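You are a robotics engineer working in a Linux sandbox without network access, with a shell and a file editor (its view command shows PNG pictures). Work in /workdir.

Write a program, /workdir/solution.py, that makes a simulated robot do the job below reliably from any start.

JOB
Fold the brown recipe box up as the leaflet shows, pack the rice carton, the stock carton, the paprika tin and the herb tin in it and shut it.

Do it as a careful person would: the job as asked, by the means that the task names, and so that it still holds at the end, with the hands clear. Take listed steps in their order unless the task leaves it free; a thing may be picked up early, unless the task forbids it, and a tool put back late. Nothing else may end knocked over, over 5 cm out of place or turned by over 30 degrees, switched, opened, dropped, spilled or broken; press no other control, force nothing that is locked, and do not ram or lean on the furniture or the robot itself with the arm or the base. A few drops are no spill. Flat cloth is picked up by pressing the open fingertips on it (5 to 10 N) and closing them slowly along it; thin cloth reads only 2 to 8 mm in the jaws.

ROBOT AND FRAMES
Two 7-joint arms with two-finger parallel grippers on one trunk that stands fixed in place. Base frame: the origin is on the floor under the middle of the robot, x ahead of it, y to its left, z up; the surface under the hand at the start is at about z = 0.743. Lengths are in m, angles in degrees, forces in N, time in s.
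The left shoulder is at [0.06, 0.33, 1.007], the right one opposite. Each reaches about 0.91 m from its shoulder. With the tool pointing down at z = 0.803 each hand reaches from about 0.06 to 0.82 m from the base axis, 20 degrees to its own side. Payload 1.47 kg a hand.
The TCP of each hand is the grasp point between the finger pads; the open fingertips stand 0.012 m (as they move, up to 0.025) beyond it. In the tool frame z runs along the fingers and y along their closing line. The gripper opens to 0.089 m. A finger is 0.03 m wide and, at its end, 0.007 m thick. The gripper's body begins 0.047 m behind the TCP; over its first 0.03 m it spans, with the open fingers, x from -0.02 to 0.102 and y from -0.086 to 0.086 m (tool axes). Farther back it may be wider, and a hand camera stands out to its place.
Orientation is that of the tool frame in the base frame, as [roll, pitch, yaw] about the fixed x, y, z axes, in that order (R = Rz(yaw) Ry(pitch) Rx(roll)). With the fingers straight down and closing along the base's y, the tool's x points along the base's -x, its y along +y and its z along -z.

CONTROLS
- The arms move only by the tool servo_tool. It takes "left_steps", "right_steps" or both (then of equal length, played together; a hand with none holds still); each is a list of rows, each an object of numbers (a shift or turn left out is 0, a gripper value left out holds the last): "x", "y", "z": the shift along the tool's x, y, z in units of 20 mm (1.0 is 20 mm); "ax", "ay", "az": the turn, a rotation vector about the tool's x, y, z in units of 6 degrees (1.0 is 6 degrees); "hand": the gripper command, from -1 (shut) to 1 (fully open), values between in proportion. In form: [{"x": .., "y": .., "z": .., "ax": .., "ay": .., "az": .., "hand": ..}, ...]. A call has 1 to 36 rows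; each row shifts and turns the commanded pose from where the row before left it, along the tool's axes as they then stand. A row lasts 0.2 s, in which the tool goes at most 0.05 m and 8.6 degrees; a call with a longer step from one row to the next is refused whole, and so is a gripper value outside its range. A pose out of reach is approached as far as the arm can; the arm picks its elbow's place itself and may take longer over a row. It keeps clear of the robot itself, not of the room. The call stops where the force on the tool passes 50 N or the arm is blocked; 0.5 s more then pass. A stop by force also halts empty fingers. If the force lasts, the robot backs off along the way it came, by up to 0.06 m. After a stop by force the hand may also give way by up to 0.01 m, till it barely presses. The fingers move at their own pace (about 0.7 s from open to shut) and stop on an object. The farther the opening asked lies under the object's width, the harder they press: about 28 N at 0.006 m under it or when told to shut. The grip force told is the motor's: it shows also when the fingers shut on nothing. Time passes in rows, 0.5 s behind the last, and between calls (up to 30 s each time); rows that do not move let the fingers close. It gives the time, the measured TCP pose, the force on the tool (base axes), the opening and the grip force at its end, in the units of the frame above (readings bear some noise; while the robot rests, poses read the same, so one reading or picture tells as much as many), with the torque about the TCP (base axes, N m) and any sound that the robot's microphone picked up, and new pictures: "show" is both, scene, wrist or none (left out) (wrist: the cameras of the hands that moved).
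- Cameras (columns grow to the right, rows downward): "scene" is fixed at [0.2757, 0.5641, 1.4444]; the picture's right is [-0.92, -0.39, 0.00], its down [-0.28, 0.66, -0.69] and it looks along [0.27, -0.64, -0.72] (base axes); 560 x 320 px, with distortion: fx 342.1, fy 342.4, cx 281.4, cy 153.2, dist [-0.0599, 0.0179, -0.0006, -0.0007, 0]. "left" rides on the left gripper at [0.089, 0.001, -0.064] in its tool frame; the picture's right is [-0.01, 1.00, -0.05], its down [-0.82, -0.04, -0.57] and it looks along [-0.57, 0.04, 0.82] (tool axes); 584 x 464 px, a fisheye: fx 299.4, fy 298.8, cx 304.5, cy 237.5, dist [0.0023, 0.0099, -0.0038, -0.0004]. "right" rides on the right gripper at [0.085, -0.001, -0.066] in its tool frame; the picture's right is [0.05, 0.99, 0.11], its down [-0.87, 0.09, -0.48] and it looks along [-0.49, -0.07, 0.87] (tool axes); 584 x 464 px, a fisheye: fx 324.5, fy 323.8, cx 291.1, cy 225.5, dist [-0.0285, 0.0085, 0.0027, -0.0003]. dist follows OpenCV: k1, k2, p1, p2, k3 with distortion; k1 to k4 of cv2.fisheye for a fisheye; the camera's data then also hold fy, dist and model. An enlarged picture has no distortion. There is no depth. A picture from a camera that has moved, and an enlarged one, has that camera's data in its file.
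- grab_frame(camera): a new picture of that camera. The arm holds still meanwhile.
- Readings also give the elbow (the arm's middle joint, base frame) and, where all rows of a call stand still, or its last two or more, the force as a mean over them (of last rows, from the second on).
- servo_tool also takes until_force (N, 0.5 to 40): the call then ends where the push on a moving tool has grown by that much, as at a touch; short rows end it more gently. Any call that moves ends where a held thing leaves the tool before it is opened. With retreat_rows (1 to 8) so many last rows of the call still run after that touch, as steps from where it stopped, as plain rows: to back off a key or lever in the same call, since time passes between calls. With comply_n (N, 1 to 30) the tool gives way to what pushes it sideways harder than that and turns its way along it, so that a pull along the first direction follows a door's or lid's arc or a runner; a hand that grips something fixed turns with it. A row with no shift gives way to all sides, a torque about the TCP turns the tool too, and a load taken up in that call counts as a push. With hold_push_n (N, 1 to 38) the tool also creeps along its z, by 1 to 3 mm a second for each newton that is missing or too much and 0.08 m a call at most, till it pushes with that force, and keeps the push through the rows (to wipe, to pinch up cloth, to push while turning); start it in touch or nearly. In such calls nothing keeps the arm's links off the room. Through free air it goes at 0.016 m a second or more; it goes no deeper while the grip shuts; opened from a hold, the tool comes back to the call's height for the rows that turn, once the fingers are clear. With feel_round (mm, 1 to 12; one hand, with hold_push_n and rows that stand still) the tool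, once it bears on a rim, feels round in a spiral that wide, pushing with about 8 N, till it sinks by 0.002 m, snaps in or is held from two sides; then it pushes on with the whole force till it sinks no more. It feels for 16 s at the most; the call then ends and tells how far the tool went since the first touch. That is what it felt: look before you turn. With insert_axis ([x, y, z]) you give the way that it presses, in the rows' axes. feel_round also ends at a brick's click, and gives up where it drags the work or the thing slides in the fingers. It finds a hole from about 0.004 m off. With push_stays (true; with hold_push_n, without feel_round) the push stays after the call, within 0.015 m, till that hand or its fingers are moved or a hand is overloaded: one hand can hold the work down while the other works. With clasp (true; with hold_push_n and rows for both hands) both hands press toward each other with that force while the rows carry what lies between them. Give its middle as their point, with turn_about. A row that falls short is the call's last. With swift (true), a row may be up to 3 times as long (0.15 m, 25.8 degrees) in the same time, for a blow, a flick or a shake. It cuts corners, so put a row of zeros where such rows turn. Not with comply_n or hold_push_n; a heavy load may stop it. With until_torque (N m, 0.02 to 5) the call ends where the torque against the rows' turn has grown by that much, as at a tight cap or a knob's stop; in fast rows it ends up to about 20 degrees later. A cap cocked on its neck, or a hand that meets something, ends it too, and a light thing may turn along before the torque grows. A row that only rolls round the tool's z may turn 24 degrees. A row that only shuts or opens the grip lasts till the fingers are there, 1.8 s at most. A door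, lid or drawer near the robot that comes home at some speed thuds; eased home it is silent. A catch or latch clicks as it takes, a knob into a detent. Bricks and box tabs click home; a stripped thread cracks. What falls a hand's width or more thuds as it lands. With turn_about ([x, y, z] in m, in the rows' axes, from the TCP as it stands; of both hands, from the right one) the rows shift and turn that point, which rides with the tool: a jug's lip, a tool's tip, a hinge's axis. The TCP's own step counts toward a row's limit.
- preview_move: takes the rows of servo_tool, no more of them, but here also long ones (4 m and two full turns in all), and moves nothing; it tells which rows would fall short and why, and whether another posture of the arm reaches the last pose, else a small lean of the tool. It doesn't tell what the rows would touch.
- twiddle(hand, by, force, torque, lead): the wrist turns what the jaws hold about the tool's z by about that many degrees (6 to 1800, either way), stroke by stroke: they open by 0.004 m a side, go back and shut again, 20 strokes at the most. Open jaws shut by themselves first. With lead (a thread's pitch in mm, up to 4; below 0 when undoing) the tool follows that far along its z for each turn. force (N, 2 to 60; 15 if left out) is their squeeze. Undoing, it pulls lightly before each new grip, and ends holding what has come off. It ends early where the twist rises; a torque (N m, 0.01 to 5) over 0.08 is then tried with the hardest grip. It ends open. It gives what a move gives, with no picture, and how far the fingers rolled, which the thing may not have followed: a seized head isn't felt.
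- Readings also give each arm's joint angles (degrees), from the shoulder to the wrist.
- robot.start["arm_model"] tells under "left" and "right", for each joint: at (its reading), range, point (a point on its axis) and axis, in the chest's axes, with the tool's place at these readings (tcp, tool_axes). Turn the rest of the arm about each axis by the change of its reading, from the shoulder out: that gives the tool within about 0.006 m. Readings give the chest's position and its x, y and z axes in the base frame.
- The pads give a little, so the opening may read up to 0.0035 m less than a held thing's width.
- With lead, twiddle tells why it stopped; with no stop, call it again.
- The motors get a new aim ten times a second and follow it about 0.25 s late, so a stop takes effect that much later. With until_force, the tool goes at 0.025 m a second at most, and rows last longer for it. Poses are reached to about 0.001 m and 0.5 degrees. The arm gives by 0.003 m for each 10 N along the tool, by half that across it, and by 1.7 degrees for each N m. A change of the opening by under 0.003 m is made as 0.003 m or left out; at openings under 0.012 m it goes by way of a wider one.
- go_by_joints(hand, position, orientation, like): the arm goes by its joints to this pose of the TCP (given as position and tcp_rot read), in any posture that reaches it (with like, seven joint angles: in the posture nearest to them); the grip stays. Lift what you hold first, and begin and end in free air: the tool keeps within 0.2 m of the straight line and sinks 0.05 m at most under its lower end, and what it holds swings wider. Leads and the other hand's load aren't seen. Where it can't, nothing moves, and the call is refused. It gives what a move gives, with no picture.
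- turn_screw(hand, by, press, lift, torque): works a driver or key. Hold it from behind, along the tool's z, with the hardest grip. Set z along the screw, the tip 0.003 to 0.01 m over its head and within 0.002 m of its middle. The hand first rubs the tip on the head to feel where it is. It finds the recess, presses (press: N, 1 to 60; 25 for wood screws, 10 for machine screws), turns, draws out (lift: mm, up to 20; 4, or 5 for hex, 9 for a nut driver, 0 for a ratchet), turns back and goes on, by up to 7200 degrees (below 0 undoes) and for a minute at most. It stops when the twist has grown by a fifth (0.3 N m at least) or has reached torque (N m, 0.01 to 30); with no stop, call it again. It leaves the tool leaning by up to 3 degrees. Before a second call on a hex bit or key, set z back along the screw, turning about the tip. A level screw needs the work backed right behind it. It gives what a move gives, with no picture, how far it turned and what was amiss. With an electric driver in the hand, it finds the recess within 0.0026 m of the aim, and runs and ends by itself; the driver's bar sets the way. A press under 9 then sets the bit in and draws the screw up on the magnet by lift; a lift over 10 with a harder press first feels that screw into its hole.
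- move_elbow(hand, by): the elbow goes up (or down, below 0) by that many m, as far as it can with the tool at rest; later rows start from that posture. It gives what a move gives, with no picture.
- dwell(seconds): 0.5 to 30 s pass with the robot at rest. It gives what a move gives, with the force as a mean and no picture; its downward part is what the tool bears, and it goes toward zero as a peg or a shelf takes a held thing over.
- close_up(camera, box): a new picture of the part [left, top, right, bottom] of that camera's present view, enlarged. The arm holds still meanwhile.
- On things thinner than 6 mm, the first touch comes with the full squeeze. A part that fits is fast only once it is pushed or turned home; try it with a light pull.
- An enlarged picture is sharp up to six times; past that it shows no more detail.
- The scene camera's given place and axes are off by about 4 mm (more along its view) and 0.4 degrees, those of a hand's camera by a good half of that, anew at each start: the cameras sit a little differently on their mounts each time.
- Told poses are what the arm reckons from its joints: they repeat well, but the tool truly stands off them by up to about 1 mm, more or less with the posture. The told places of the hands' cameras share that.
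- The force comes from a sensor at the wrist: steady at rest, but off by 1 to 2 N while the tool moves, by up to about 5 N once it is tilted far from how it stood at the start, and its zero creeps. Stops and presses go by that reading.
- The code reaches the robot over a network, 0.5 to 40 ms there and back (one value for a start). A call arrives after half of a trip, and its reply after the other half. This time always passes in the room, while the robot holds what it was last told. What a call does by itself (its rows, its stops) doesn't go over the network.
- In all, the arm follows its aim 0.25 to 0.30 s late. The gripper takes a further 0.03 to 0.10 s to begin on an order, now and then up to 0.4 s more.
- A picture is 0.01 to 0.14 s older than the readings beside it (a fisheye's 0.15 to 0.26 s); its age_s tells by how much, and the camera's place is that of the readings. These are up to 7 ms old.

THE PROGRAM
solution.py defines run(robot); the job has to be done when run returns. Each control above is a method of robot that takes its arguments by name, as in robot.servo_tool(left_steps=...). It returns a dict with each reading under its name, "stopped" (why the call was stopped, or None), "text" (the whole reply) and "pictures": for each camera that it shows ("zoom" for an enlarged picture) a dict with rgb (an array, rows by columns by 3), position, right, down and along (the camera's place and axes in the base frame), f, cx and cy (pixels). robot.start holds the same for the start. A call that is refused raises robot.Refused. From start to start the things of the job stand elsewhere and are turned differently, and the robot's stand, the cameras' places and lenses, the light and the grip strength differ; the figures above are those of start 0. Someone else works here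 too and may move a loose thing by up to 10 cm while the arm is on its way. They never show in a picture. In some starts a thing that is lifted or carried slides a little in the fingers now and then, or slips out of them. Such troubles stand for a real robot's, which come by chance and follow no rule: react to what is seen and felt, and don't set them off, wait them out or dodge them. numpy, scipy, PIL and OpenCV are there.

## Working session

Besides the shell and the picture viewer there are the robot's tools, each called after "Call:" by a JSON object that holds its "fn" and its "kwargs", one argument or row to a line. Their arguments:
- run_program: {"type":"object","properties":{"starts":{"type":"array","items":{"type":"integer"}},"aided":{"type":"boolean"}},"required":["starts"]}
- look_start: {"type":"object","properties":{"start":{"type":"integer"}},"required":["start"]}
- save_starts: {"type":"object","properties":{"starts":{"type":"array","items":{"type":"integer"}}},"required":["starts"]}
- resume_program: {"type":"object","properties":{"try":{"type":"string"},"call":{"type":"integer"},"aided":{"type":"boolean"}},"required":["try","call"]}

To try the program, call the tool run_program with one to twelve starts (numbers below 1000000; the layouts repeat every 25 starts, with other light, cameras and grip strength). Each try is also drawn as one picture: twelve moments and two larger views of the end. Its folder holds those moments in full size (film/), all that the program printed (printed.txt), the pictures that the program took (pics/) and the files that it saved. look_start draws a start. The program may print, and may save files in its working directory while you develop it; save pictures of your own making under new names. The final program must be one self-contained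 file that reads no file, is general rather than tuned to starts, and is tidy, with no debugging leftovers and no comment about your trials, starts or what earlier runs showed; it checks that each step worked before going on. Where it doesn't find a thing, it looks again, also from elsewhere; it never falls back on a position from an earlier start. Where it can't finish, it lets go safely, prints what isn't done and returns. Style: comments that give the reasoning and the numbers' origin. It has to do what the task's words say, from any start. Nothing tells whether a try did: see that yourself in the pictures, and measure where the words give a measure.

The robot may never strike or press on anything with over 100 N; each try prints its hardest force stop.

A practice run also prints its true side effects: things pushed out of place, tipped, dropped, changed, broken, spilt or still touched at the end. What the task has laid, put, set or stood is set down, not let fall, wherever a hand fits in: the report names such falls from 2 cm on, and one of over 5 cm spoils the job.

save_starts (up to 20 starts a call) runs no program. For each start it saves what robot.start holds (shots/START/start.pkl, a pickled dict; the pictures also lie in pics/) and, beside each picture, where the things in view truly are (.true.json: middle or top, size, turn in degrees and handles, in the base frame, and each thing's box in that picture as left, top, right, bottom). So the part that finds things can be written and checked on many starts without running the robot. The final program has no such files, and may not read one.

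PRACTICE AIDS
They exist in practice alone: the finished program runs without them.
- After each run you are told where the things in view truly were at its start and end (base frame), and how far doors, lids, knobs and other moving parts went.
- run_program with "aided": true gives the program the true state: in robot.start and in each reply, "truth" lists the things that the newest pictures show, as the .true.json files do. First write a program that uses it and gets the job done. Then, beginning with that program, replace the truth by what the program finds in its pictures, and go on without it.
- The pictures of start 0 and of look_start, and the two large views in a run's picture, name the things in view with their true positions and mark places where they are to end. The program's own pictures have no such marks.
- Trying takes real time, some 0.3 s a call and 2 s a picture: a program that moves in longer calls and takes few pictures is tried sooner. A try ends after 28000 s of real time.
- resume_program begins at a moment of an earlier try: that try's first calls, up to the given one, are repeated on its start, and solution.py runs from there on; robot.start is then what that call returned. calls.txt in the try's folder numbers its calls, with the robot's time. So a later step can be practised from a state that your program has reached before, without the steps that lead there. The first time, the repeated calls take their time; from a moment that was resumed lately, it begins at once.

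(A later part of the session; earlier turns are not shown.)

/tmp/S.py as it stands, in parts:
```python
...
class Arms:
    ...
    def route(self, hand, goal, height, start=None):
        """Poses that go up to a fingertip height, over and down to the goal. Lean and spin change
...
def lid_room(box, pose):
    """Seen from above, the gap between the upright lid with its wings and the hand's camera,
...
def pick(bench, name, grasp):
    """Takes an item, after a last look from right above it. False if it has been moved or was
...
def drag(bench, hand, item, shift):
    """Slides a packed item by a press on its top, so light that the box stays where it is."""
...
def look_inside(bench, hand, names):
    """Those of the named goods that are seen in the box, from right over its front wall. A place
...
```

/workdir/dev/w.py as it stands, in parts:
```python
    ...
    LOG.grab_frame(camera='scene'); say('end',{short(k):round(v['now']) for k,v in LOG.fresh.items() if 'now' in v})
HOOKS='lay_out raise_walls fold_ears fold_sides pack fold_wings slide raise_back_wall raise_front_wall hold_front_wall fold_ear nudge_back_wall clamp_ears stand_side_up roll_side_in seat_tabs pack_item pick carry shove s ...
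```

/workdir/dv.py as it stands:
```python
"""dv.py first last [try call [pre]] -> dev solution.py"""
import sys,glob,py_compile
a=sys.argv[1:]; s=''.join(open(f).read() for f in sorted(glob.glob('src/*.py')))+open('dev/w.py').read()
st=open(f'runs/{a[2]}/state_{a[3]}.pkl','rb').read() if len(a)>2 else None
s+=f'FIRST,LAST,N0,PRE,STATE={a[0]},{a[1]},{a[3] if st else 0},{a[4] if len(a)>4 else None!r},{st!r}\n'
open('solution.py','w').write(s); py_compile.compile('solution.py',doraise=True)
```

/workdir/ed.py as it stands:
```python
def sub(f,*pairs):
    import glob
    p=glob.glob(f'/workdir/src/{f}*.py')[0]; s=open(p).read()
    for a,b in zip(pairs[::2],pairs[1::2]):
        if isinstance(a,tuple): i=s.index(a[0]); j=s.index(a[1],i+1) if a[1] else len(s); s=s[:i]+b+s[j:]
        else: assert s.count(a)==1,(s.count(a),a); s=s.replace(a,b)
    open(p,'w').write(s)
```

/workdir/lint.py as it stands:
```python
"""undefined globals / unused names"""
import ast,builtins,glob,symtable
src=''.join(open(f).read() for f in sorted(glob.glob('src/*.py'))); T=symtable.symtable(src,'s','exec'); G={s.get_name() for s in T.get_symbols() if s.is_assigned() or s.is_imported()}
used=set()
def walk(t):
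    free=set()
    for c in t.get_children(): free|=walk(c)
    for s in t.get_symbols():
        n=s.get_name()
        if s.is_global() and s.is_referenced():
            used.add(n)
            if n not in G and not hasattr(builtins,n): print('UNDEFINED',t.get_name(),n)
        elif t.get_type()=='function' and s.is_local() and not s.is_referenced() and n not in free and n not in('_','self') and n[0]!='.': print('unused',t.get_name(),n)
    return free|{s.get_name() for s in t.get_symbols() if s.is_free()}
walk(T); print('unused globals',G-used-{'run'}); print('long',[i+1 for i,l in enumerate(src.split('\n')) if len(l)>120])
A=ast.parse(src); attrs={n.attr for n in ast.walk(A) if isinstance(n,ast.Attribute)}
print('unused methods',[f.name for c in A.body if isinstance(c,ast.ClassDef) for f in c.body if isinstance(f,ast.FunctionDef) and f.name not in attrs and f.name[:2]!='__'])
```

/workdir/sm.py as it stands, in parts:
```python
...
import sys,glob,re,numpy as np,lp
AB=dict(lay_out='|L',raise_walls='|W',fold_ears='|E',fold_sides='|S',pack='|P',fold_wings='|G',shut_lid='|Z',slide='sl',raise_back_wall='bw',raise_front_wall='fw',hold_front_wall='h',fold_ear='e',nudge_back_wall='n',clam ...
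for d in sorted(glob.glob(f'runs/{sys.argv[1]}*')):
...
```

```bash
cd /workdir && python - <<'E'
from ed import sub
sub('e_',
'''    if min(lid_room(box, pose) for pose in route(hand, goal, z)) > 0.015:
''','''    room = [lid_room(box, pose) for pose in route(hand, goal, z)]
    if min(room) > min(0.015, room[0] - 0.001):
''')
E
sed -i 's/tuck_in set_down/tuck_in set_down drag look_inside/' dev/w.py; sed -i "s/set_down='d')/set_down='d',drag='D',look_inside='')/" sm.py
grep -n '> pack$' runs/051_start201/dev.txt; python lint.py 2>&1 | head; python dv.py 5 5 051_start201 $(grep '> pack$' runs/051_start201/dev.txt | sed -E 's/\[([0-9]+) .*/\1/')
```

```text
55:[208 453s] > pack
unused errors mounts
unused errors edges
unused __init__ z
unused depth points
unused errors points
unused go height
unused scan place
unused look spin
unused facing things
unused clear_the_way length
```

Call:
{"fn": "resume_program", "kwargs": {
  "try": "051_start201",
  "call": 208,
  "aided": true
}}

```text
start 201: the program ran to its end; ended at 597 s after 79 calls; force stops 0; side effects: the hand isn't clear of gift herbs; picture: runs/055_start201/film.png
truly, at the start (base frame, m): brown recipe box middle [0.49, 0.045, 0.736], turned -77.0 degrees; rice carton middle [0.471, -0.263, 0.751], turned -81.0 degrees; brown recipe box inside top [0.495, 0.046, 0.738], turned -77.0 degrees; stock carton middle [0.515, 0.347, 0.747], turned -89.0 degrees; paprika tin middle [0.616, -0.232, 0.749], turned -88.0 degrees; herb tin middle [0.69, 0.31, 0.749], turned -93.0 degrees; brown recipe box left outer wall middle [0.46, 0.182, 0.736], turned to 0.0 degrees (shut 90.0, open 0.0); brown recipe box left wall top middle [0.452, 0.217, 0.736], turned to 0.0 degrees (shut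 90.0, open 0.0); brown recipe box left front ear middle [0.359, 0.157, 0.736], turned to -0.0 degrees (shut 90.0, open 0.0); brown recipe box left inner wall middle [0.444, 0.251, 0.736], turned to 0.0 degrees (shut 90.0, open 0.0); brown recipe box right front ear middle [0.42, -0.111, 0.736], turned to -0.0 degrees (shut 90.0, open 0.0); brown recipe box left back ear middle [0.561, 0.202, 0.736], turned to 0.0 degrees (shut 90.0, open 0.0); brown recipe box right inner wall middle [0.537, -0.16, 0.736], turned to 0.0 degrees (shut 90.0, open 0.0); brown recipe box right wall top middle [0.529, -0.126, 0.736], turned to 0.0 degrees (shut 90.0, open 0.0); brown recipe box right outer wall middle [0.521, -0.092, 0.736], turned to 0.0 degrees (shut 90.0, open 0.0); brown recipe box front wall middle [0.389, 0.023, 0.736], turned to 0.0 degrees (shut 90.0, open 0.0)
truly, at the end (base frame, m): brown recipe box middle [0.491, 0.035, 0.736], turned -93.0 degrees; rice carton middle [0.489, -0.008, 0.754], turned 86.0 degrees; brown recipe box inside top [0.495, 0.035, 0.738], turned -93.0 degrees; stock carton middle [0.498, 0.098, 0.75], turned 86.0 degrees; paprika tin middle [0.537, 0.047, 0.752], turned -67.0 degrees; herb tin middle [0.461, 0.05, 0.752], turned -139.0 degrees; brown recipe box front wall middle [0.418, 0.04, 0.768], turned to 89.3 degrees (shut 90.0, open 0.0); brown recipe box left wall top middle [0.497, 0.14, 0.8], turned to 93.3 degrees (shut 90.0, open 0.0); brown recipe box left front ear middle [0.457, 0.143, 0.767], turned to 89.6 degrees (shut 90.0, open 0.0); brown recipe box left inner wall middle [0.497, 0.137, 0.768], turned to 86.1 degrees (shut 90.0, open 0.0); brown recipe box left outer wall middle [0.497, 0.144, 0.769], turned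 to 89.6 degrees (shut 90.0, open 0.0); brown recipe box back wall middle [0.564, 0.031, 0.769], turned to 89.2 degrees (shut 90.0, open 0.0); brown recipe box right wall top middle [0.485, -0.07, 0.8], turned to 92.4 degrees (shut 90.0, open 0.0); brown recipe box lid middle [0.567, 0.031, 0.871], turned to -1.2 degrees (shut 90.0, open 0.0); brown recipe box right inner wall middle [0.485, -0.066, 0.769], turned to 87.0 degrees (shut 90.0, open 0.0); brown recipe box right front ear middle [0.444, -0.067, 0.767], turned to 89.6 degrees (shut 90.0, open 0.0)
truly, parts that move: brown recipe box left outer wall turns from 90 (shut) to 0 (open) degrees: 0 at the start, 0 to 90.5 on the way, 89.6 at the end; brown recipe box left wall top turns from 90 (shut) to 0 (open) degrees: 0 at the start, 0 to 97.7 on the way, 93.3 at the end; brown recipe box left front ear turns from 90 (shut) to 0 (open) degrees: -0 at the start, -0 to 163.4 on the way, 89.6 at the end; brown recipe box left inner wall turns from 90 (shut) to 0 (open) degrees: 0 at the start, 0 to 109.9 on the way, 86.1 at the end; brown recipe box right front ear turns from 90 (shut) to 0 (open) degrees: -0 at the start, -0 to 162.3 on the way, 89.6 at the end; brown recipe box left back ear turns from 90 (shut) to 0 (open) degrees: 0 at the start, -0.1 to 148.7 on the way, 89.6 at the end; brown recipe box right inner wall turns from 90 (shut) to 0 (open) degrees: 0 at the start, 0 to 110.4 on the way, 87 at the end; brown recipe box right wall top turns from 90 (shut) to 0 (open) degrees: 0 at the start, 0 to 93.3 on the way, 92.4 at the end
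The box is folded, packed and shut.
```

```bash
cd /workdir && cat > ie.sh <<'E'
#!/bin/bash
# ie.sh run: errors of the inside looks
sed -n '/> pack$/,/> fold_wings/p' runs/$1/dev.txt | grep -E ' item |> (pick|look_inside|drag)' | sed -E 's/\(array\(\[[^]]*\]\), array\(\[[^]]*\]\)\) err/ /; s/, array\(\[[^]]*\]\)\)$//; s/array//g; s/^\[[^]]*\]//; s/ item (..)[a-z]* (carton|tin)/\1/; s/> pick.*/| P/; s/> look_inside.*/IN/; s/> drag.*/DRAG/; s/[][(),]//g' | tr '\n' ' ' | sed -E 's/ +/ /g'; echo
E
chmod +x ie.sh; ./ie.sh 055_start201; python dv.py 0 7
```

```text
 | P st 1.9 -0.5 -1 IN st 0.9 0.5 -3 | P pa -0.6 0.3 0 IN pa -0.9 0.2 0 | P he 0.3 -0.5 0 IN he 0.6 0.3 0 | P ri 0.2 -0.8 0 IN ri -0.2 0.8 1 IN st 2.1 2. -2 pa -0.2 -0. 0 he 2. 0.1 0 ri 0.1 0.1 1 DRAG 
```

Call:
{"fn": "run_program", "kwargs": {
  "starts": [205,207,209,210,211,213,214,215,216,217,219,221],
  "aided": true
}}

```text
start 205: the program ran to its end; ended at 445 s after 218 calls; force stops 0; side effects: gift box right side is still touched; gift box right inner is still touched; picture: runs/056_start205/film.png
truly, at the start (base frame, m): brown recipe box middle [0.492, 0.041, 0.751], turned -71.0 degrees; rice carton middle [0.46, 0.352, 0.765], turned -86.0 degrees; brown recipe box inside top [0.496, 0.043, 0.752], turned -71.0 degrees; stock carton middle [0.439, -0.187, 0.763], turned -104.0 degrees; paprika tin middle [0.621, 0.356, 0.763], turned -42.0 degrees; herb tin middle [0.667, -0.185, 0.763], turned -99.0 degrees; brown recipe box right front ear middle [0.442, -0.115, 0.751], turned to -0.0 degrees (shut 90.0, open 0.0); brown recipe box left inner wall middle [0.422, 0.24, 0.751], turned to 0.0 degrees (shut 90.0, open 0.0); brown recipe box right wall top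 middle [0.549, -0.123, 0.751], turned to 0.0 degrees (shut 90.0, open 0.0); brown recipe box left wall top middle [0.434, 0.206, 0.751], turned to 0.0 degrees (shut 90.0, open 0.0); brown recipe box right outer wall middle [0.537, -0.089, 0.751], turned to 0.0 degrees (shut 90.0, open 0.0); brown recipe box right inner wall middle [0.561, -0.158, 0.751], turned to 0.0 degrees (shut 90.0, open 0.0); brown recipe box left outer wall middle [0.446, 0.171, 0.751], turned to 0.0 degrees (shut 90.0, open 0.0); brown recipe box left back ear middle [0.542, 0.197, 0.751], turned to 0.0 degrees (shut 90.0, open 0.0); brown recipe box front wall middle [0.398, 0.008, 0.751], turned to 0.0 degrees (shut 90.0, open 0.0); brown recipe box left front ear middle [0.355, 0.132, 0.751], turned to -0.0 degrees (shut 90.0, open 0.0)
truly, at the end (base frame, m): brown recipe box middle [0.388, 0.015, 0.827], turned -69.0 degrees; rice carton middle [0.437, 0.403, 0.765], turned -84.0 degrees; brown recipe box inside top [0.391, 0.016, 0.823], turned -69.0 degrees; stock carton middle [0.72, -0.12, 0.763], turned -129.0 degrees; paprika tin middle [0.621, 0.356, 0.763], turned -42.0 degrees; herb tin middle [0.667, -0.185, 0.763], turned -99.0 degrees; brown recipe box right front ear middle [0.443, -0.065, 0.884], turned to 89.1 degrees (shut 90.0, open 0.0); brown recipe box right wall top middle [0.488, -0.058, 0.858], turned to 48.1 degrees (shut 90.0, open 0.0); brown recipe box right inner wall middle [0.461, -0.04, 0.849], turned to 88.2 degrees (shut 90.0, open 0.0); brown recipe box right outer wall middle [0.456, -0.071, 0.848], turned to 85.3 degrees (shut 90.0, open 0.0); brown recipe box right back ear middle [0.464, -0.067, 0.811], turned to 89.1 degrees (shut 90.0, open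 0.0); brown recipe box front wall middle [0.399, 0.029, 0.901], turned to 87.3 degrees (shut 90.0, open 0.0); brown recipe box left front ear middle [0.372, 0.122, 0.86], turned to 89.6 degrees (shut 90.0, open 0.0); brown recipe box left wall top middle [0.413, 0.134, 0.832], turned to 89.0 degrees (shut 90.0, open 0.0); brown recipe box right lid wing middle [0.57, -0.046, 0.804], turned to 0.0 degrees (shut 90.0, open 0.0); brown recipe box left inner wall middle [0.385, 0.118, 0.824], turned to 90.4 degrees (shut 90.0, open 0.0)
truly, parts that move: brown recipe box right front ear turns from 90 (shut) to 0 (open) degrees: -0 at the start, -0 to 164.9 on the way, 89.1 at the end; brown recipe box left inner wall turns from 90 (shut) to 0 (open) degrees: 0 at the start, 0 to 109.7 on the way, 90.4 at the end; brown recipe box right wall top turns from 90 (shut) to 0 (open) degrees: 0 at the start, 0 to 75.6 on the way, 48.1 at the end; brown recipe box left wall top turns from 90 (shut) to 0 (open) degrees: 0 at the start, 0 to 90.9 on the way, 89 at the end; brown recipe box right outer wall turns from 90 (shut) to 0 (open) degrees: 0 at the start, 0 to 90.8 on the way, 85.3 at the end; brown recipe box right inner wall turns from 90 (shut) to 0 (open) degrees: 0 at the start, 0 to 118.5 on the way, 88.2 at the end; brown recipe box left outer wall turns from 90 (shut) to 0 (open) degrees: 0 at the start, 0 to 90.8 on the way, 89.6 at the end; brown recipe box left back ear turns from 90 (shut) to 0 (open) degrees: 0 at the start, 0 to 145.9 on the way, 89.6 at the end
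Stopped: the right hand found nothing to press on. Not done: rolling the side walls in, packing the goods, folding the lid's wings, shutting the lid.

start 207: the program ran to its end; ended at 733 s after 371 calls; force stops 0; side effects: none; picture: runs/056_start207/film.png
truly, at the start (base frame, m): brown recipe box middle [0.527, 0.099, 0.732], turned -118.0 degrees; rice carton middle [0.429, 0.391, 0.745], turned -95.0 degrees; brown recipe box inside top [0.531, 0.097, 0.733], turned -118.0 degrees; stock carton middle [0.498, -0.238, 0.744], turned -122.0 degrees; paprika tin middle [0.624, 0.347, 0.746], turned -76.0 degrees; herb tin middle [0.674, -0.194, 0.746], turned -113.0 degrees; brown recipe box right inner wall middle [0.434, -0.08, 0.732], turned to 0.0 degrees (shut 90.0, open 0.0); brown recipe box right back ear middle [0.553, -0.065, 0.732], turned to 0.0 degrees (shut 90.0, open 0.0); brown recipe box right wall top middle [0.449, -0.051, 0.732], turned to 0.0 degrees (shut 90.0, open 0.0); brown recipe box right outer wall middle [0.464, -0.021, 0.732], turned to 0.0 degrees (shut 90.0, open 0.0); brown recipe box right lid wing middle [0.651, -0.097, 0.732], turned to 0.0 degrees (shut 90.0, open 0.0); brown recipe box right front ear middle [0.378, 0.027, 0.732], turned to -0.0 degrees (shut 90.0, open 0.0); brown recipe box back wall middle [0.616, 0.052, 0.732], turned to -0.0 degrees (shut 90.0, open 0.0); brown recipe box lid middle [0.704, 0.007, 0.732], turned to 0.0 degrees (shut 90.0, open 0.0); brown recipe box left front ear middle [0.501, 0.262, 0.732], turned to -0.0 degrees (shut 90.0, open 0.0); brown recipe box front wall middle [0.438, 0.145, 0.732], turned to 0.0 degrees (shut 90.0, open 0.0)
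truly, at the end (base frame, m): brown recipe box right wall top middle [0.503, -0.061, 0.792], turned to 92.7 degrees (shut 90.0, open 0.0); brown recipe box left wall top middle [0.482, 0.142, 0.792], turned to 92.7 degrees (shut 90.0, open 0.0); brown recipe box right lid wing middle [0.502, -0.051, 0.768], turned to 94.8 degrees (shut 90.0, open 0.0); brown recipe box left lid wing middle [0.483, 0.133, 0.768], turned to 90.2 degrees (shut 90.0, open 0.0); brown recipe box right outer wall middle [0.503, -0.064, 0.762], turned to 89.6 degrees (shut 90.0, open 0.0); brown recipe box left outer wall middle [0.481, 0.145, 0.762], turned to 89.6 degrees (shut 90.0, open 0.0); brown recipe box right inner wall middle [0.502, -0.057, 0.762], turned to 86.7 degrees (shut 90.0, open 0.0); brown recipe box left inner wall middle [0.482, 0.138, 0.762], turned to 86.6 degrees (shut 90.0, open 0.0); brown recipe box front wall middle [0.422, 0.033, 0.762], turned to 89.5 degrees (shut 90.0, open 0.0); brown recipe box lid middle [0.493, 0.041, 0.79], turned to 91.5 degrees (shut 90.0, open 0.0); brown recipe box tuck flap middle [0.425, 0.034, 0.761], turned to 88.0 degrees (shut 90.0, open 0.0); brown recipe box back wall middle [0.562, 0.048, 0.762], turned to 90.5 degrees (shut 90.0, open 0.0)
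truly, parts that move: brown recipe box right inner wall turns from 90 (shut) to 0 (open) degrees: 0 at the start, 0 to 110.7 on the way, 86.7 at the end; brown recipe box right back ear turns from 90 (shut) to 0 (open) degrees: 0 at the start, -0.2 to 145.7 on the way, 89.6 at the end; brown recipe box right wall top turns from 90 (shut) to 0 (open) degrees: 0 at the start, 0 to 93.9 on the way, 92.7 at the end; brown recipe box right outer wall turns from 90 (shut) to 0 (open) degrees: 0 at the start, 0 to 90.9 on the way, 89.6 at the end; brown recipe box right lid wing turns from 90 (shut) to 0 (open) degrees: 0 at the start, 0 to 169.6 on the way, 94.8 at the end; brown recipe box right front ear turns from 90 (shut) to 0 (open) degrees: -0 at the start, -0 to 164.4 on the way, 89.6 at the end; brown recipe box back wall turns from 90 (shut) to 0 (open) degrees: -0 at the start, -1.1 to 133.6 on the way, 90.5 at the end; brown recipe box lid turns from 90 (shut) to 0 (open) degrees: 0 at the start, -1.6 to 91.5 on the way, 91.5 at the end
The box is folded, packed and shut.

start 209: the program ran to its end; ended at 413 s after 195 calls; force stops 0; side effects: gift box right side is still touched; gift box right inner is still touched; gift box front is still touched; picture: runs/056_start209/film.png
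truly, at the start (base frame, m): brown recipe box middle [0.55, -0.055, 0.74], turned -100.0 degrees; rice carton middle [0.606, 0.207, 0.754], turned -107.0 degrees; brown recipe box inside top [0.554, -0.055, 0.742], turned -100.0 degrees; stock carton middle [0.714, -0.392, 0.752], turned 128.0 degrees; paprika tin middle [0.53, -0.419, 0.753], turned -84.0 degrees; herb tin middle [0.792, 0.104, 0.753], turned -112.0 degrees; brown recipe box left front ear middle [0.473, 0.086, 0.74], turned to -0.0 degrees (shut 90.0, open 0.0); brown recipe box left outer wall middle [0.572, 0.075, 0.74], turned to 0.0 degrees (shut 90.0, open 0.0); brown recipe box left wall top middle [0.578, 0.11, 0.74], turned to 0.0 degrees (shut 90.0, open 0.0); brown recipe box left inner wall middle [0.584, 0.145, 0.74], turned to 0.0 degrees (shut 90.0, open 0.0); brown recipe box front wall middle [0.45, -0.037, 0.74], turned to 0.0 degrees (shut 90.0, open 0.0); brown recipe box left back ear middle [0.67, 0.052, 0.74], turned to 0.0 degrees (shut 90.0, open 0.0); brown recipe box right front ear middle [0.43, -0.161, 0.74], turned to -0.0 degrees (shut 90.0, open 0.0); brown recipe box right wall top middle [0.522, -0.219, 0.74], turned to 0.0 degrees (shut 90.0, open 0.0); brown recipe box right inner wall middle [0.516, -0.254, 0.74], turned to 0.0 degrees (shut 90.0, open 0.0); brown recipe box right outer wall middle [0.528, -0.184, 0.74], turned to 0.0 degrees (shut 90.0, open 0.0)
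truly, at the end (base frame, m): brown recipe box middle [0.47, -0.048, 0.813], turned -85.0 degrees; rice carton middle [0.701, 0.192, 0.754], turned 173.0 degrees; brown recipe box inside top [0.473, -0.048, 0.81], turned -85.0 degrees; stock carton middle [0.714, -0.392, 0.752], turned 128.0 degrees; paprika tin middle [0.53, -0.419, 0.753], turned -84.0 degrees; brown recipe box right front ear middle [0.485, -0.133, 0.877], turned to 89.4 degrees (shut 90.0, open 0.0); brown recipe box right wall top middle [0.535, -0.134, 0.862], turned to 48.9 degrees (shut 90.0, open 0.0); brown recipe box right inner wall middle [0.511, -0.121, 0.846], turned to 105.8 degrees (shut 90.0, open 0.0); brown recipe box right outer wall middle [0.506, -0.141, 0.845], turned to 88.3 degrees (shut 90.0, open 0.0); brown recipe box right back ear middle [0.526, -0.14, 0.811], turned to 89.4 degrees (shut 90.0, open 0.0); brown recipe box front wall middle [0.46, -0.037, 0.889], turned to 87.4 degrees (shut 90.0, open 0.0); brown recipe box left front ear middle [0.468, 0.054, 0.848], turned to 89.6 degrees (shut 90.0, open 0.0); brown recipe box left wall top middle [0.517, 0.056, 0.832], turned to 90.0 degrees (shut 90.0, open 0.0); brown recipe box left inner wall middle [0.49, 0.047, 0.816], turned to 89.4 degrees (shut 90.0, open 0.0); brown recipe box left outer wall middle [0.489, 0.054, 0.815], turned to 89.6 degrees (shut 90.0, open 0.0); brown recipe box right lid wing middle [0.631, -0.143, 0.836], turned to 9.5 degrees (shut 90.0, open 0.0)
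truly, parts that move: brown recipe box left front ear turns from 90 (shut) to 0 (open) degrees: -0 at the start, -0 to 163.9 on the way, 89.6 at the end; brown recipe box left outer wall turns from 90 (shut) to 0 (open) degrees: 0 at the start, 0 to 90.4 on the way, 89.6 at the end; brown recipe box left wall top turns from 90 (shut) to 0 (open) degrees: 0 at the start, 0 to 90.7 on the way, 90 at the end; brown recipe box left inner wall turns from 90 (shut) to 0 (open) degrees: 0 at the start, 0 to 109.7 on the way, 89.4 at the end; brown recipe box front wall turns from 90 (shut) to 0 (open) degrees: 0 at the start, -5 to 127.1 on the way, 87.4 at the end; brown recipe box left back ear turns from 90 (shut) to 0 (open) degrees: 0 at the start, -0.1 to 148.7 on the way, 89.6 at the end; brown recipe box right front ear turns from 90 (shut) to 0 (open) degrees: -0 at the start, -0 to 164.8 on the way, 89.4 at the end; brown recipe box right wall top turns from 90 (shut) to 0 (open) degrees: 0 at the start, 0 to 69.1 on the way, 48.9 at the end
Stopped: the right hand found nothing to press on. Not done: rolling the side walls in, packing the goods, folding the lid's wings, shutting the lid.

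start 210: the program ran to its end; ended at 651 s after 347 calls; force stops 0; side effects: none; picture: runs/056_start210/film.png
truly, at the start (base frame, m): brown recipe box middle [0.531, 0.068, 0.745], turned -86.0 degrees; rice carton middle [0.547, 0.368, 0.76], turned -101.0 degrees; brown recipe box inside top [0.535, 0.069, 0.747], turned -86.0 degrees; stock carton middle [0.545, -0.247, 0.758], turned -93.0 degrees; paprika tin middle [0.702, 0.361, 0.759], turned -104.0 degrees; herb tin middle [0.736, -0.183, 0.759], turned -104.0 degrees; brown recipe box left inner wall middle [0.514, 0.283, 0.745], turned to 0.0 degrees (shut 90.0, open 0.0); brown recipe box left wall top middle [0.517, 0.248, 0.745], turned to 0.0 degrees (shut 90.0, open 0.0); brown recipe box left front ear middle [0.416, 0.2, 0.745], turned to -0.0 degrees (shut 90.0, open 0.0); brown recipe box left outer wall middle [0.52, 0.212, 0.745], turned to 0.0 degrees (shut 90.0, open 0.0); brown recipe box left back ear middle [0.624, 0.216, 0.745], turned to 0.0 degrees (shut 90.0, open 0.0); brown recipe box right front ear middle [0.438, -0.079, 0.745], turned to -0.0 degrees (shut 90.0, open 0.0); brown recipe box right inner wall middle [0.547, -0.146, 0.745], turned to 0.0 degrees (shut 90.0, open 0.0); brown recipe box right wall top middle [0.545, -0.111, 0.745], turned to 0.0 degrees (shut 90.0, open 0.0); brown recipe box right outer wall middle [0.542, -0.075, 0.745], turned to 0.0 degrees (shut 90.0, open 0.0); brown recipe box front wall middle [0.426, 0.06, 0.745], turned to 0.0 degrees (shut 90.0, open 0.0)
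truly, at the end (base frame, m): brown recipe box middle [0.5, 0.038, 0.745], turned -89.0 degrees; rice carton middle [0.578, 0.375, 0.76], turned -135.0 degrees; brown recipe box inside top [0.505, 0.038, 0.747], turned -89.0 degrees; stock carton middle [0.505, -0.026, 0.761], turned 90.0 degrees; paprika tin middle [0.541, 0.025, 0.762], turned -148.0 degrees; herb tin middle [0.463, 0.026, 0.762], turned -60.0 degrees; brown recipe box left lid wing middle [0.573, 0.164, 0.884], turned to 0.0 degrees (shut 90.0, open 0.0); brown recipe box left outer wall middle [0.499, 0.149, 0.778], turned to 89.6 degrees (shut 90.0, open 0.0); brown recipe box left inner wall middle [0.499, 0.142, 0.778], turned to 87.1 degrees (shut 90.0, open 0.0); brown recipe box lid middle [0.575, 0.039, 0.882], turned to -0.1 degrees (shut 90.0, open 0.0); brown recipe box right lid wing middle [0.573, -0.084, 0.884], turned to 9.0 degrees (shut 90.0, open 0.0); brown recipe box tuck flap middle [0.577, 0.039, 0.982], turned to -0.0 degrees (shut 90.0, open 0.0); brown recipe box back wall middle [0.573, 0.039, 0.778], turned to 89.2 degrees (shut 90.0, open 0.0); brown recipe box right wall top middle [0.502, -0.069, 0.811], turned to 92.6 degrees (shut 90.0, open 0.0); brown recipe box right outer wall middle [0.502, -0.073, 0.778], turned to 89.6 degrees (shut 90.0, open 0.0); brown recipe box right inner wall middle [0.502, -0.065, 0.778], turned to 86.8 degrees (shut 90.0, open 0.0)
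truly, parts that move: brown recipe box left inner wall turns from 90 (shut) to 0 (open) degrees: 0 at the start, 0 to 110.1 on the way, 87.1 at the end; brown recipe box left wall top turns from 90 (shut) to 0 (open) degrees: 0 at the start, 0 to 93.3 on the way, 92.3 at the end; brown recipe box left front ear turns from 90 (shut) to 0 (open) degrees: -0 at the start, -0 to 162.3 on the way, 89.6 at the end; brown recipe box left outer wall turns from 90 (shut) to 0 (open) degrees: 0 at the start, 0 to 91 on the way, 89.6 at the end; brown recipe box left back ear turns from 90 (shut) to 0 (open) degrees: 0 at the start, 0 to 148.1 on the way, 89.6 at the end; brown recipe box right front ear turns from 90 (shut) to 0 (open) degrees: -0 at the start, -0 to 162.7 on the way, 89.6 at the end; brown recipe box right inner wall turns from 90 (shut) to 0 (open) degrees: 0 at the start, 0 to 110.1 on the way, 86.8 at the end; brown recipe box right wall top turns from 90 (shut) to 0 (open) degrees: 0 at the start, 0 to 93.3 on the way, 92.6 at the end
Stopped: the rice carton could not be packed. Not done: packing the goods, folding the lid's wings, shutting the lid.

start 211: the program ran to its end; ended at 752 s after 367 calls; force stops 0; side effects: none; picture: runs/056_start211/film.png
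truly, at the start (base frame, m): brown recipe box middle [0.524, 0.016, 0.734], turned -93.0 degrees; rice carton middle [0.585, 0.325, 0.748], turned -95.0 degrees; brown recipe box inside top [0.528, 0.016, 0.736], turned -93.0 degrees; stock carton middle [0.486, -0.289, 0.746], turned -99.0 degrees; paprika tin middle [0.685, -0.207, 0.747], turned -81.0 degrees; herb tin middle [0.741, 0.231, 0.747], turned -119.0 degrees; brown recipe box right front ear middle [0.41, -0.116, 0.734], turned to 0.0 degrees (shut 90.0, open 0.0); brown recipe box right wall top middle [0.513, -0.164, 0.734], turned to 0.0 degrees (shut 90.0, open 0.0); brown recipe box right inner wall middle [0.511, -0.2, 0.734], turned to 0.0 degrees (shut 90.0, open 0.0); brown recipe box right outer wall middle [0.515, -0.127, 0.734], turned to 0.0 degrees (shut 90.0, open 0.0); brown recipe box left inner wall middle [0.537, 0.232, 0.734], turned to 0.0 degrees (shut 90.0, open 0.0); brown recipe box left front ear middle [0.427, 0.161, 0.734], turned to -0.0 degrees (shut 90.0, open 0.0); brown recipe box left wall top middle [0.535, 0.196, 0.734], turned to 0.0 degrees (shut 90.0, open 0.0); brown recipe box left outer wall middle [0.532, 0.159, 0.734], turned to 0.0 degrees (shut 90.0, open 0.0); brown recipe box front wall middle [0.418, 0.023, 0.734], turned to 0.0 degrees (shut 90.0, open 0.0); brown recipe box right back ear middle [0.62, -0.129, 0.734], turned to 0.0 degrees (shut 90.0, open 0.0)
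truly, at the end (base frame, m): brown recipe box left wall top middle [0.519, 0.109, 0.801], turned to 93.0 degrees (shut 90.0, open 0.0); brown recipe box right wall top middle [0.513, -0.103, 0.801], turned to 87.1 degrees (shut 90.0, open 0.0); brown recipe box left lid wing middle [0.518, 0.1, 0.773], turned to 93.0 degrees (shut 90.0, open 0.0); brown recipe box right lid wing middle [0.513, -0.093, 0.774], turned to 95.6 degrees (shut 90.0, open 0.0); brown recipe box left outer wall middle [0.519, 0.113, 0.768], turned to 89.6 degrees (shut 90.0, open 0.0); brown recipe box right outer wall middle [0.513, -0.107, 0.768], turned to 89.6 degrees (shut 90.0, open 0.0); brown recipe box left inner wall middle [0.519, 0.105, 0.768], turned to 86.4 degrees (shut 90.0, open 0.0); brown recipe box right inner wall middle [0.513, -0.1, 0.769], turned to 92.3 degrees (shut 90.0, open 0.0); brown recipe box lid middle [0.517, 0.003, 0.799], turned to 91.5 degrees (shut 90.0, open 0.0); brown recipe box front wall middle [0.442, 0.005, 0.767], turned to 89.5 degrees (shut 90.0, open 0.0); brown recipe box tuck flap middle [0.446, 0.005, 0.766], turned to 88.1 degrees (shut 90.0, open 0.0); brown recipe box back wall middle [0.589, 0.001, 0.768], turned to 90.4 degrees (shut 90.0, open 0.0)
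truly, parts that move: brown recipe box right front ear turns from 90 (shut) to 0 (open) degrees: 0 at the start, 0 to 162.1 on the way, 89.6 at the end; brown recipe box right wall top turns from 90 (shut) to 0 (open) degrees: 0 at the start, 0 to 87.2 on the way, 87.1 at the end; brown recipe box right inner wall turns from 90 (shut) to 0 (open) degrees: 0 at the start, 0 to 110 on the way, 92.3 at the end; brown recipe box right outer wall turns from 90 (shut) to 0 (open) degrees: 0 at the start, -0.2 to 90.4 on the way, 89.6 at the end; brown recipe box left inner wall turns from 90 (shut) to 0 (open) degrees: 0 at the start, 0 to 110.2 on the way, 86.4 at the end; brown recipe box left front ear turns from 90 (shut) to 0 (open) degrees: -0 at the start, -0 to 162.9 on the way, 89.6 at the end; brown recipe box left wall top turns from 90 (shut) to 0 (open) degrees: 0 at the start, 0 to 95 on the way, 93 at the end; brown recipe box left outer wall turns from 90 (shut) to 0 (open) degrees: 0 at the start, 0 to 90.4 on the way, 89.6 at the end
The box is folded, packed and shut.

start 213: the program ran to its end; ended at 796 s after 414 calls; force stops 0; side effects: none; picture: runs/056_start213/film.png
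truly, at the start (base frame, m): brown recipe box middle [0.5, 0.071, 0.746], turned -85.0 degrees; rice carton middle [0.554, -0.21, 0.758], turned -102.0 degrees; brown recipe box inside top [0.505, 0.071, 0.747], turned -85.0 degrees; stock carton middle [0.421, 0.398, 0.756], turned -101.0 degrees; paprika tin middle [0.663, 0.35, 0.758], turned -82.0 degrees; herb tin middle [0.679, -0.154, 0.758], turned -81.0 degrees; brown recipe box right front ear middle [0.413, -0.075, 0.746], turned to -0.0 degrees (shut 90.0, open 0.0); brown recipe box right outer wall middle [0.512, -0.07, 0.746], turned to 0.0 degrees (shut 90.0, open 0.0); brown recipe box right wall top middle [0.515, -0.104, 0.746], turned to 0.0 degrees (shut 90.0, open 0.0); brown recipe box right inner wall middle [0.518, -0.138, 0.746], turned to 0.0 degrees (shut 90.0, open 0.0); brown recipe box right back ear middle [0.611, -0.058, 0.746], turned to 0.0 degrees (shut 90.0, open 0.0); brown recipe box front wall middle [0.4, 0.063, 0.746], turned to 0.0 degrees (shut 90.0, open 0.0); brown recipe box back wall middle [0.601, 0.079, 0.746], turned to -0.0 degrees (shut 90.0, open 0.0); brown recipe box left front ear middle [0.39, 0.2, 0.746], turned to -0.0 degrees (shut 90.0, open 0.0); brown recipe box left wall top middle [0.486, 0.246, 0.746], turned to 0.0 degrees (shut 90.0, open 0.0); brown recipe box left inner wall middle [0.483, 0.28, 0.746], turned to 0.0 degrees (shut 90.0, open 0.0)
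truly, at the end (base frame, m): brown recipe box left wall top middle [0.482, 0.145, 0.808], turned to 92.7 degrees (shut 90.0, open 0.0); brown recipe box right wall top middle [0.505, -0.067, 0.808], turned to 92.7 degrees (shut 90.0, open 0.0); brown recipe box left lid wing middle [0.483, 0.136, 0.782], turned to 92.5 degrees (shut 90.0, open 0.0); brown recipe box right lid wing middle [0.504, -0.058, 0.782], turned to 92.4 degrees (shut 90.0, open 0.0); brown recipe box left outer wall middle [0.482, 0.148, 0.777], turned to 89.6 degrees (shut 90.0, open 0.0); brown recipe box right outer wall middle [0.506, -0.071, 0.777], turned to 89.6 degrees (shut 90.0, open 0.0); brown recipe box left inner wall middle [0.482, 0.141, 0.777], turned to 86.6 degrees (shut 90.0, open 0.0); brown recipe box right inner wall middle [0.505, -0.064, 0.777], turned to 86.6 degrees (shut 90.0, open 0.0); brown recipe box front wall middle [0.424, 0.031, 0.776], turned to 89.4 degrees (shut 90.0, open 0.0); brown recipe box lid middle [0.495, 0.039, 0.805], turned to 91.2 degrees (shut 90.0, open 0.0); brown recipe box tuck flap middle [0.427, 0.031, 0.775], turned to 88.3 degrees (shut 90.0, open 0.0); brown recipe box back wall middle [0.563, 0.046, 0.777], turned to 90.7 degrees (shut 90.0, open 0.0)
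truly, parts that move: brown recipe box right front ear turns from 90 (shut) to 0 (open) degrees: -0 at the start, -0 to 164.2 on the way, 89.6 at the end; brown recipe box right outer wall turns from 90 (shut) to 0 (open) degrees: 0 at the start, 0 to 90.4 on the way, 89.6 at the end; brown recipe box right wall top turns from 90 (shut) to 0 (open) degrees: 0 at the start, 0 to 95.9 on the way, 92.7 at the end; brown recipe box right inner wall turns from 90 (shut) to 0 (open) degrees: 0 at the start, 0 to 109.5 on the way, 86.6 at the end; brown recipe box right back ear turns from 90 (shut) to 0 (open) degrees: 0 at the start, -0.1 to 145.7 on the way, 89.6 at the end; brown recipe box front wall turns from 90 (shut) to 0 (open) degrees: 0 at the start, -4.5 to 126.7 on the way, 89.4 at the end; brown recipe box back wall turns from 90 (shut) to 0 (open) degrees: -0 at the start, -0.8 to 133.2 on the way, 90.7 at the end; brown recipe box left front ear turns from 90 (shut) to 0 (open) degrees: -0 at the start, -0 to 164 on the way, 89.6 at the end
The box is folded, packed and shut.

start 214: the program ran to its end; ended at 815 s after 413 calls; force stops 0; side effects: none; picture: runs/056_start214/film.png
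truly, at the start (base frame, m): brown recipe box middle [0.514, -0.025, 0.743], turned -67.0 degrees; rice carton middle [0.526, 0.333, 0.757], turned -97.0 degrees; brown recipe box inside top [0.518, -0.023, 0.745], turned -67.0 degrees; stock carton middle [0.481, -0.29, 0.755], turned -104.0 degrees; paprika tin middle [0.726, -0.27, 0.755], turned -106.0 degrees; herb tin middle [0.707, 0.247, 0.755], turned -124.0 degrees; brown recipe box right front ear middle [0.475, -0.19, 0.743], turned to -0.0 degrees (shut 90.0, open 0.0); brown recipe box right wall top middle [0.582, -0.189, 0.743], turned to 0.0 degrees (shut 90.0, open 0.0); brown recipe box right outer wall middle [0.569, -0.157, 0.743], turned to 0.0 degrees (shut 90.0, open 0.0); brown recipe box right inner wall middle [0.596, -0.222, 0.743], turned to 0.0 degrees (shut 90.0, open 0.0); brown recipe box front wall middle [0.422, -0.063, 0.743], turned to 0.0 degrees (shut 90.0, open 0.0); brown recipe box right back ear middle [0.659, -0.114, 0.743], turned to 0.0 degrees (shut 90.0, open 0.0); brown recipe box left inner wall middle [0.433, 0.173, 0.743], turned to 0.0 degrees (shut 90.0, open 0.0); brown recipe box left wall top middle [0.446, 0.14, 0.743], turned to 0.0 degrees (shut 90.0, open 0.0); brown recipe box left outer wall middle [0.459, 0.108, 0.743], turned to 0.0 degrees (shut 90.0, open 0.0); brown recipe box left front ear middle [0.37, 0.065, 0.743], turned to -0.0 degrees (shut 90.0, open 0.0)
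truly, at the end (base frame, m): brown recipe box left wall top middle [0.505, 0.108, 0.807], turned to 92.0 degrees (shut 90.0, open 0.0); brown recipe box right wall top middle [0.487, -0.106, 0.807], turned to 92.8 degrees (shut 90.0, open 0.0); brown recipe box left lid wing middle [0.504, 0.098, 0.781], turned to 94.7 degrees (shut 90.0, open 0.0); brown recipe box right lid wing middle [0.488, -0.096, 0.781], turned to 95.5 degrees (shut 90.0, open 0.0); brown recipe box left outer wall middle [0.505, 0.111, 0.775], turned to 89.6 degrees (shut 90.0, open 0.0); brown recipe box left inner wall middle [0.505, 0.104, 0.775], turned to 87.3 degrees (shut 90.0, open 0.0); brown recipe box right outer wall middle [0.487, -0.11, 0.775], turned to 89.6 degrees (shut 90.0, open 0.0); brown recipe box right inner wall middle [0.487, -0.103, 0.775], turned to 86.6 degrees (shut 90.0, open 0.0); brown recipe box lid middle [0.497, 0.001, 0.805], turned to 91.4 degrees (shut 90.0, open 0.0); brown recipe box front wall middle [0.428, 0.007, 0.775], turned to 89.6 degrees (shut 90.0, open 0.0); brown recipe box tuck flap middle [0.431, 0.006, 0.774], turned to 88.2 degrees (shut 90.0, open 0.0); brown recipe box back wall middle [0.564, -0.005, 0.775], turned to 90.6 degrees (shut 90.0, open 0.0)
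truly, parts that move: brown recipe box right front ear turns from 90 (shut) to 0 (open) degrees: -0 at the start, -0 to 164 on the way, 89.6 at the end; brown recipe box right wall top turns from 90 (shut) to 0 (open) degrees: 0 at the start, 0 to 94 on the way, 92.8 at the end; brown recipe box right outer wall turns from 90 (shut) to 0 (open) degrees: 0 at the start, -0.2 to 90.6 on the way, 89.6 at the end; brown recipe box right inner wall turns from 90 (shut) to 0 (open) degrees: 0 at the start, 0 to 109.8 on the way, 86.6 at the end; brown recipe box front wall turns from 90 (shut) to 0 (open) degrees: 0 at the start, -4.6 to 128 on the way, 89.6 at the end; brown recipe box right back ear turns from 90 (shut) to 0 (open) degrees: 0 at the start, -0.1 to 145.7 on the way, 89.6 at the end; brown recipe box left inner wall turns from 90 (shut) to 0 (open) degrees: 0 at the start, 0 to 109.8 on the way, 87.3 at the end; brown recipe box left wall top turns from 90 (shut) to 0 (open) degrees: 0 at the start, 0 to 94 on the way, 92 at the end
The box is folded, packed and shut.

start 215: the program ran to its end; ended at 843 s after 429 calls; force stops 0; side effects: none; picture: runs/056_start215/film.png
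truly, at the start (base frame, m): brown recipe box middle [0.523, -0.069, 0.736], turned -113.0 degrees; rice carton middle [0.441, 0.246, 0.751], turned -85.0 degrees; brown recipe box inside top [0.527, -0.07, 0.738], turned -113.0 degrees; stock carton middle [0.509, -0.348, 0.748], turned -84.0 degrees; paprika tin middle [0.645, 0.244, 0.75], turned -62.0 degrees; herb tin middle [0.721, -0.285, 0.75], turned -75.0 degrees; brown recipe box right back ear middle [0.556, -0.233, 0.736], turned to 0.0 degrees (shut 90.0, open 0.0); brown recipe box right lid wing middle [0.649, -0.258, 0.736], turned to 0.0 degrees (shut 90.0, open 0.0); brown recipe box right inner wall middle [0.439, -0.267, 0.736], turned to 0.0 degrees (shut 90.0, open 0.0); brown recipe box right wall top middle [0.453, -0.235, 0.736], turned to 0.0 degrees (shut 90.0, open 0.0); brown recipe box right outer wall middle [0.467, -0.203, 0.736], turned to 0.0 degrees (shut 90.0, open 0.0); brown recipe box left front ear middle [0.49, 0.095, 0.736], turned to -0.0 degrees (shut 90.0, open 0.0); brown recipe box back wall middle [0.611, -0.106, 0.736], turned to -0.0 degrees (shut 90.0, open 0.0); brown recipe box lid middle [0.697, -0.142, 0.736], turned to -0.0 degrees (shut 90.0, open 0.0); brown recipe box right front ear middle [0.383, -0.16, 0.736], turned to -0.0 degrees (shut 90.0, open 0.0); brown recipe box left outer wall middle [0.58, 0.065, 0.736], turned to 0.0 degrees (shut 90.0, open 0.0)
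truly, at the end (base frame, m): brown recipe box right wall top middle [0.502, -0.14, 0.8], turned to 92.7 degrees (shut 90.0, open 0.0); brown recipe box left wall top middle [0.481, 0.079, 0.8], turned to 93.2 degrees (shut 90.0, open 0.0); brown recipe box right lid wing middle [0.501, -0.13, 0.774], turned to 95.2 degrees (shut 90.0, open 0.0); brown recipe box left lid wing middle [0.482, 0.07, 0.774], turned to 92.3 degrees (shut 90.0, open 0.0); brown recipe box right outer wall middle [0.502, -0.143, 0.768], turned to 89.6 degrees (shut 90.0, open 0.0); brown recipe box left outer wall middle [0.481, 0.082, 0.768], turned to 89.6 degrees (shut 90.0, open 0.0); brown recipe box right inner wall middle [0.502, -0.136, 0.768], turned to 86.6 degrees (shut 90.0, open 0.0); brown recipe box left inner wall middle [0.481, 0.075, 0.768], turned to 86.1 degrees (shut 90.0, open 0.0); brown recipe box lid middle [0.492, -0.03, 0.798], turned to 91.5 degrees (shut 90.0, open 0.0); brown recipe box front wall middle [0.428, -0.037, 0.768], turned to 89.3 degrees (shut 90.0, open 0.0); brown recipe box tuck flap middle [0.432, -0.036, 0.767], turned to 88.1 degrees (shut 90.0, open 0.0); brown recipe box back wall middle [0.554, -0.025, 0.768], turned to 90.7 degrees (shut 90.0, open 0.0)
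truly, parts that move: brown recipe box right back ear turns from 90 (shut) to 0 (open) degrees: 0 at the start, 0 to 142.3 on the way, 89.6 at the end; brown recipe box right lid wing turns from 90 (shut) to 0 (open) degrees: 0 at the start, 0 to 170.9 on the way, 95.2 at the end; brown recipe box right inner wall turns from 90 (shut) to 0 (open) degrees: 0 at the start, 0 to 109.6 on the way, 86.6 at the end; brown recipe box right wall top turns from 90 (shut) to 0 (open) degrees: 0 at the start, 0 to 94.1 on the way, 92.7 at the end; brown recipe box right outer wall turns from 90 (shut) to 0 (open) degrees: 0 at the start, 0 to 90.4 on the way, 89.6 at the end; brown recipe box left front ear turns from 90 (shut) to 0 (open) degrees: -0 at the start, -0 to 164.4 on the way, 89.6 at the end; brown recipe box back wall turns from 90 (shut) to 0 (open) degrees: -0 at the start, -0.8 to 132.5 on the way, 90.7 at the end; brown recipe box lid turns from 90 (shut) to 0 (open) degrees: -0 at the start, -2.5 to 91.5 on the way, 91.5 at the end
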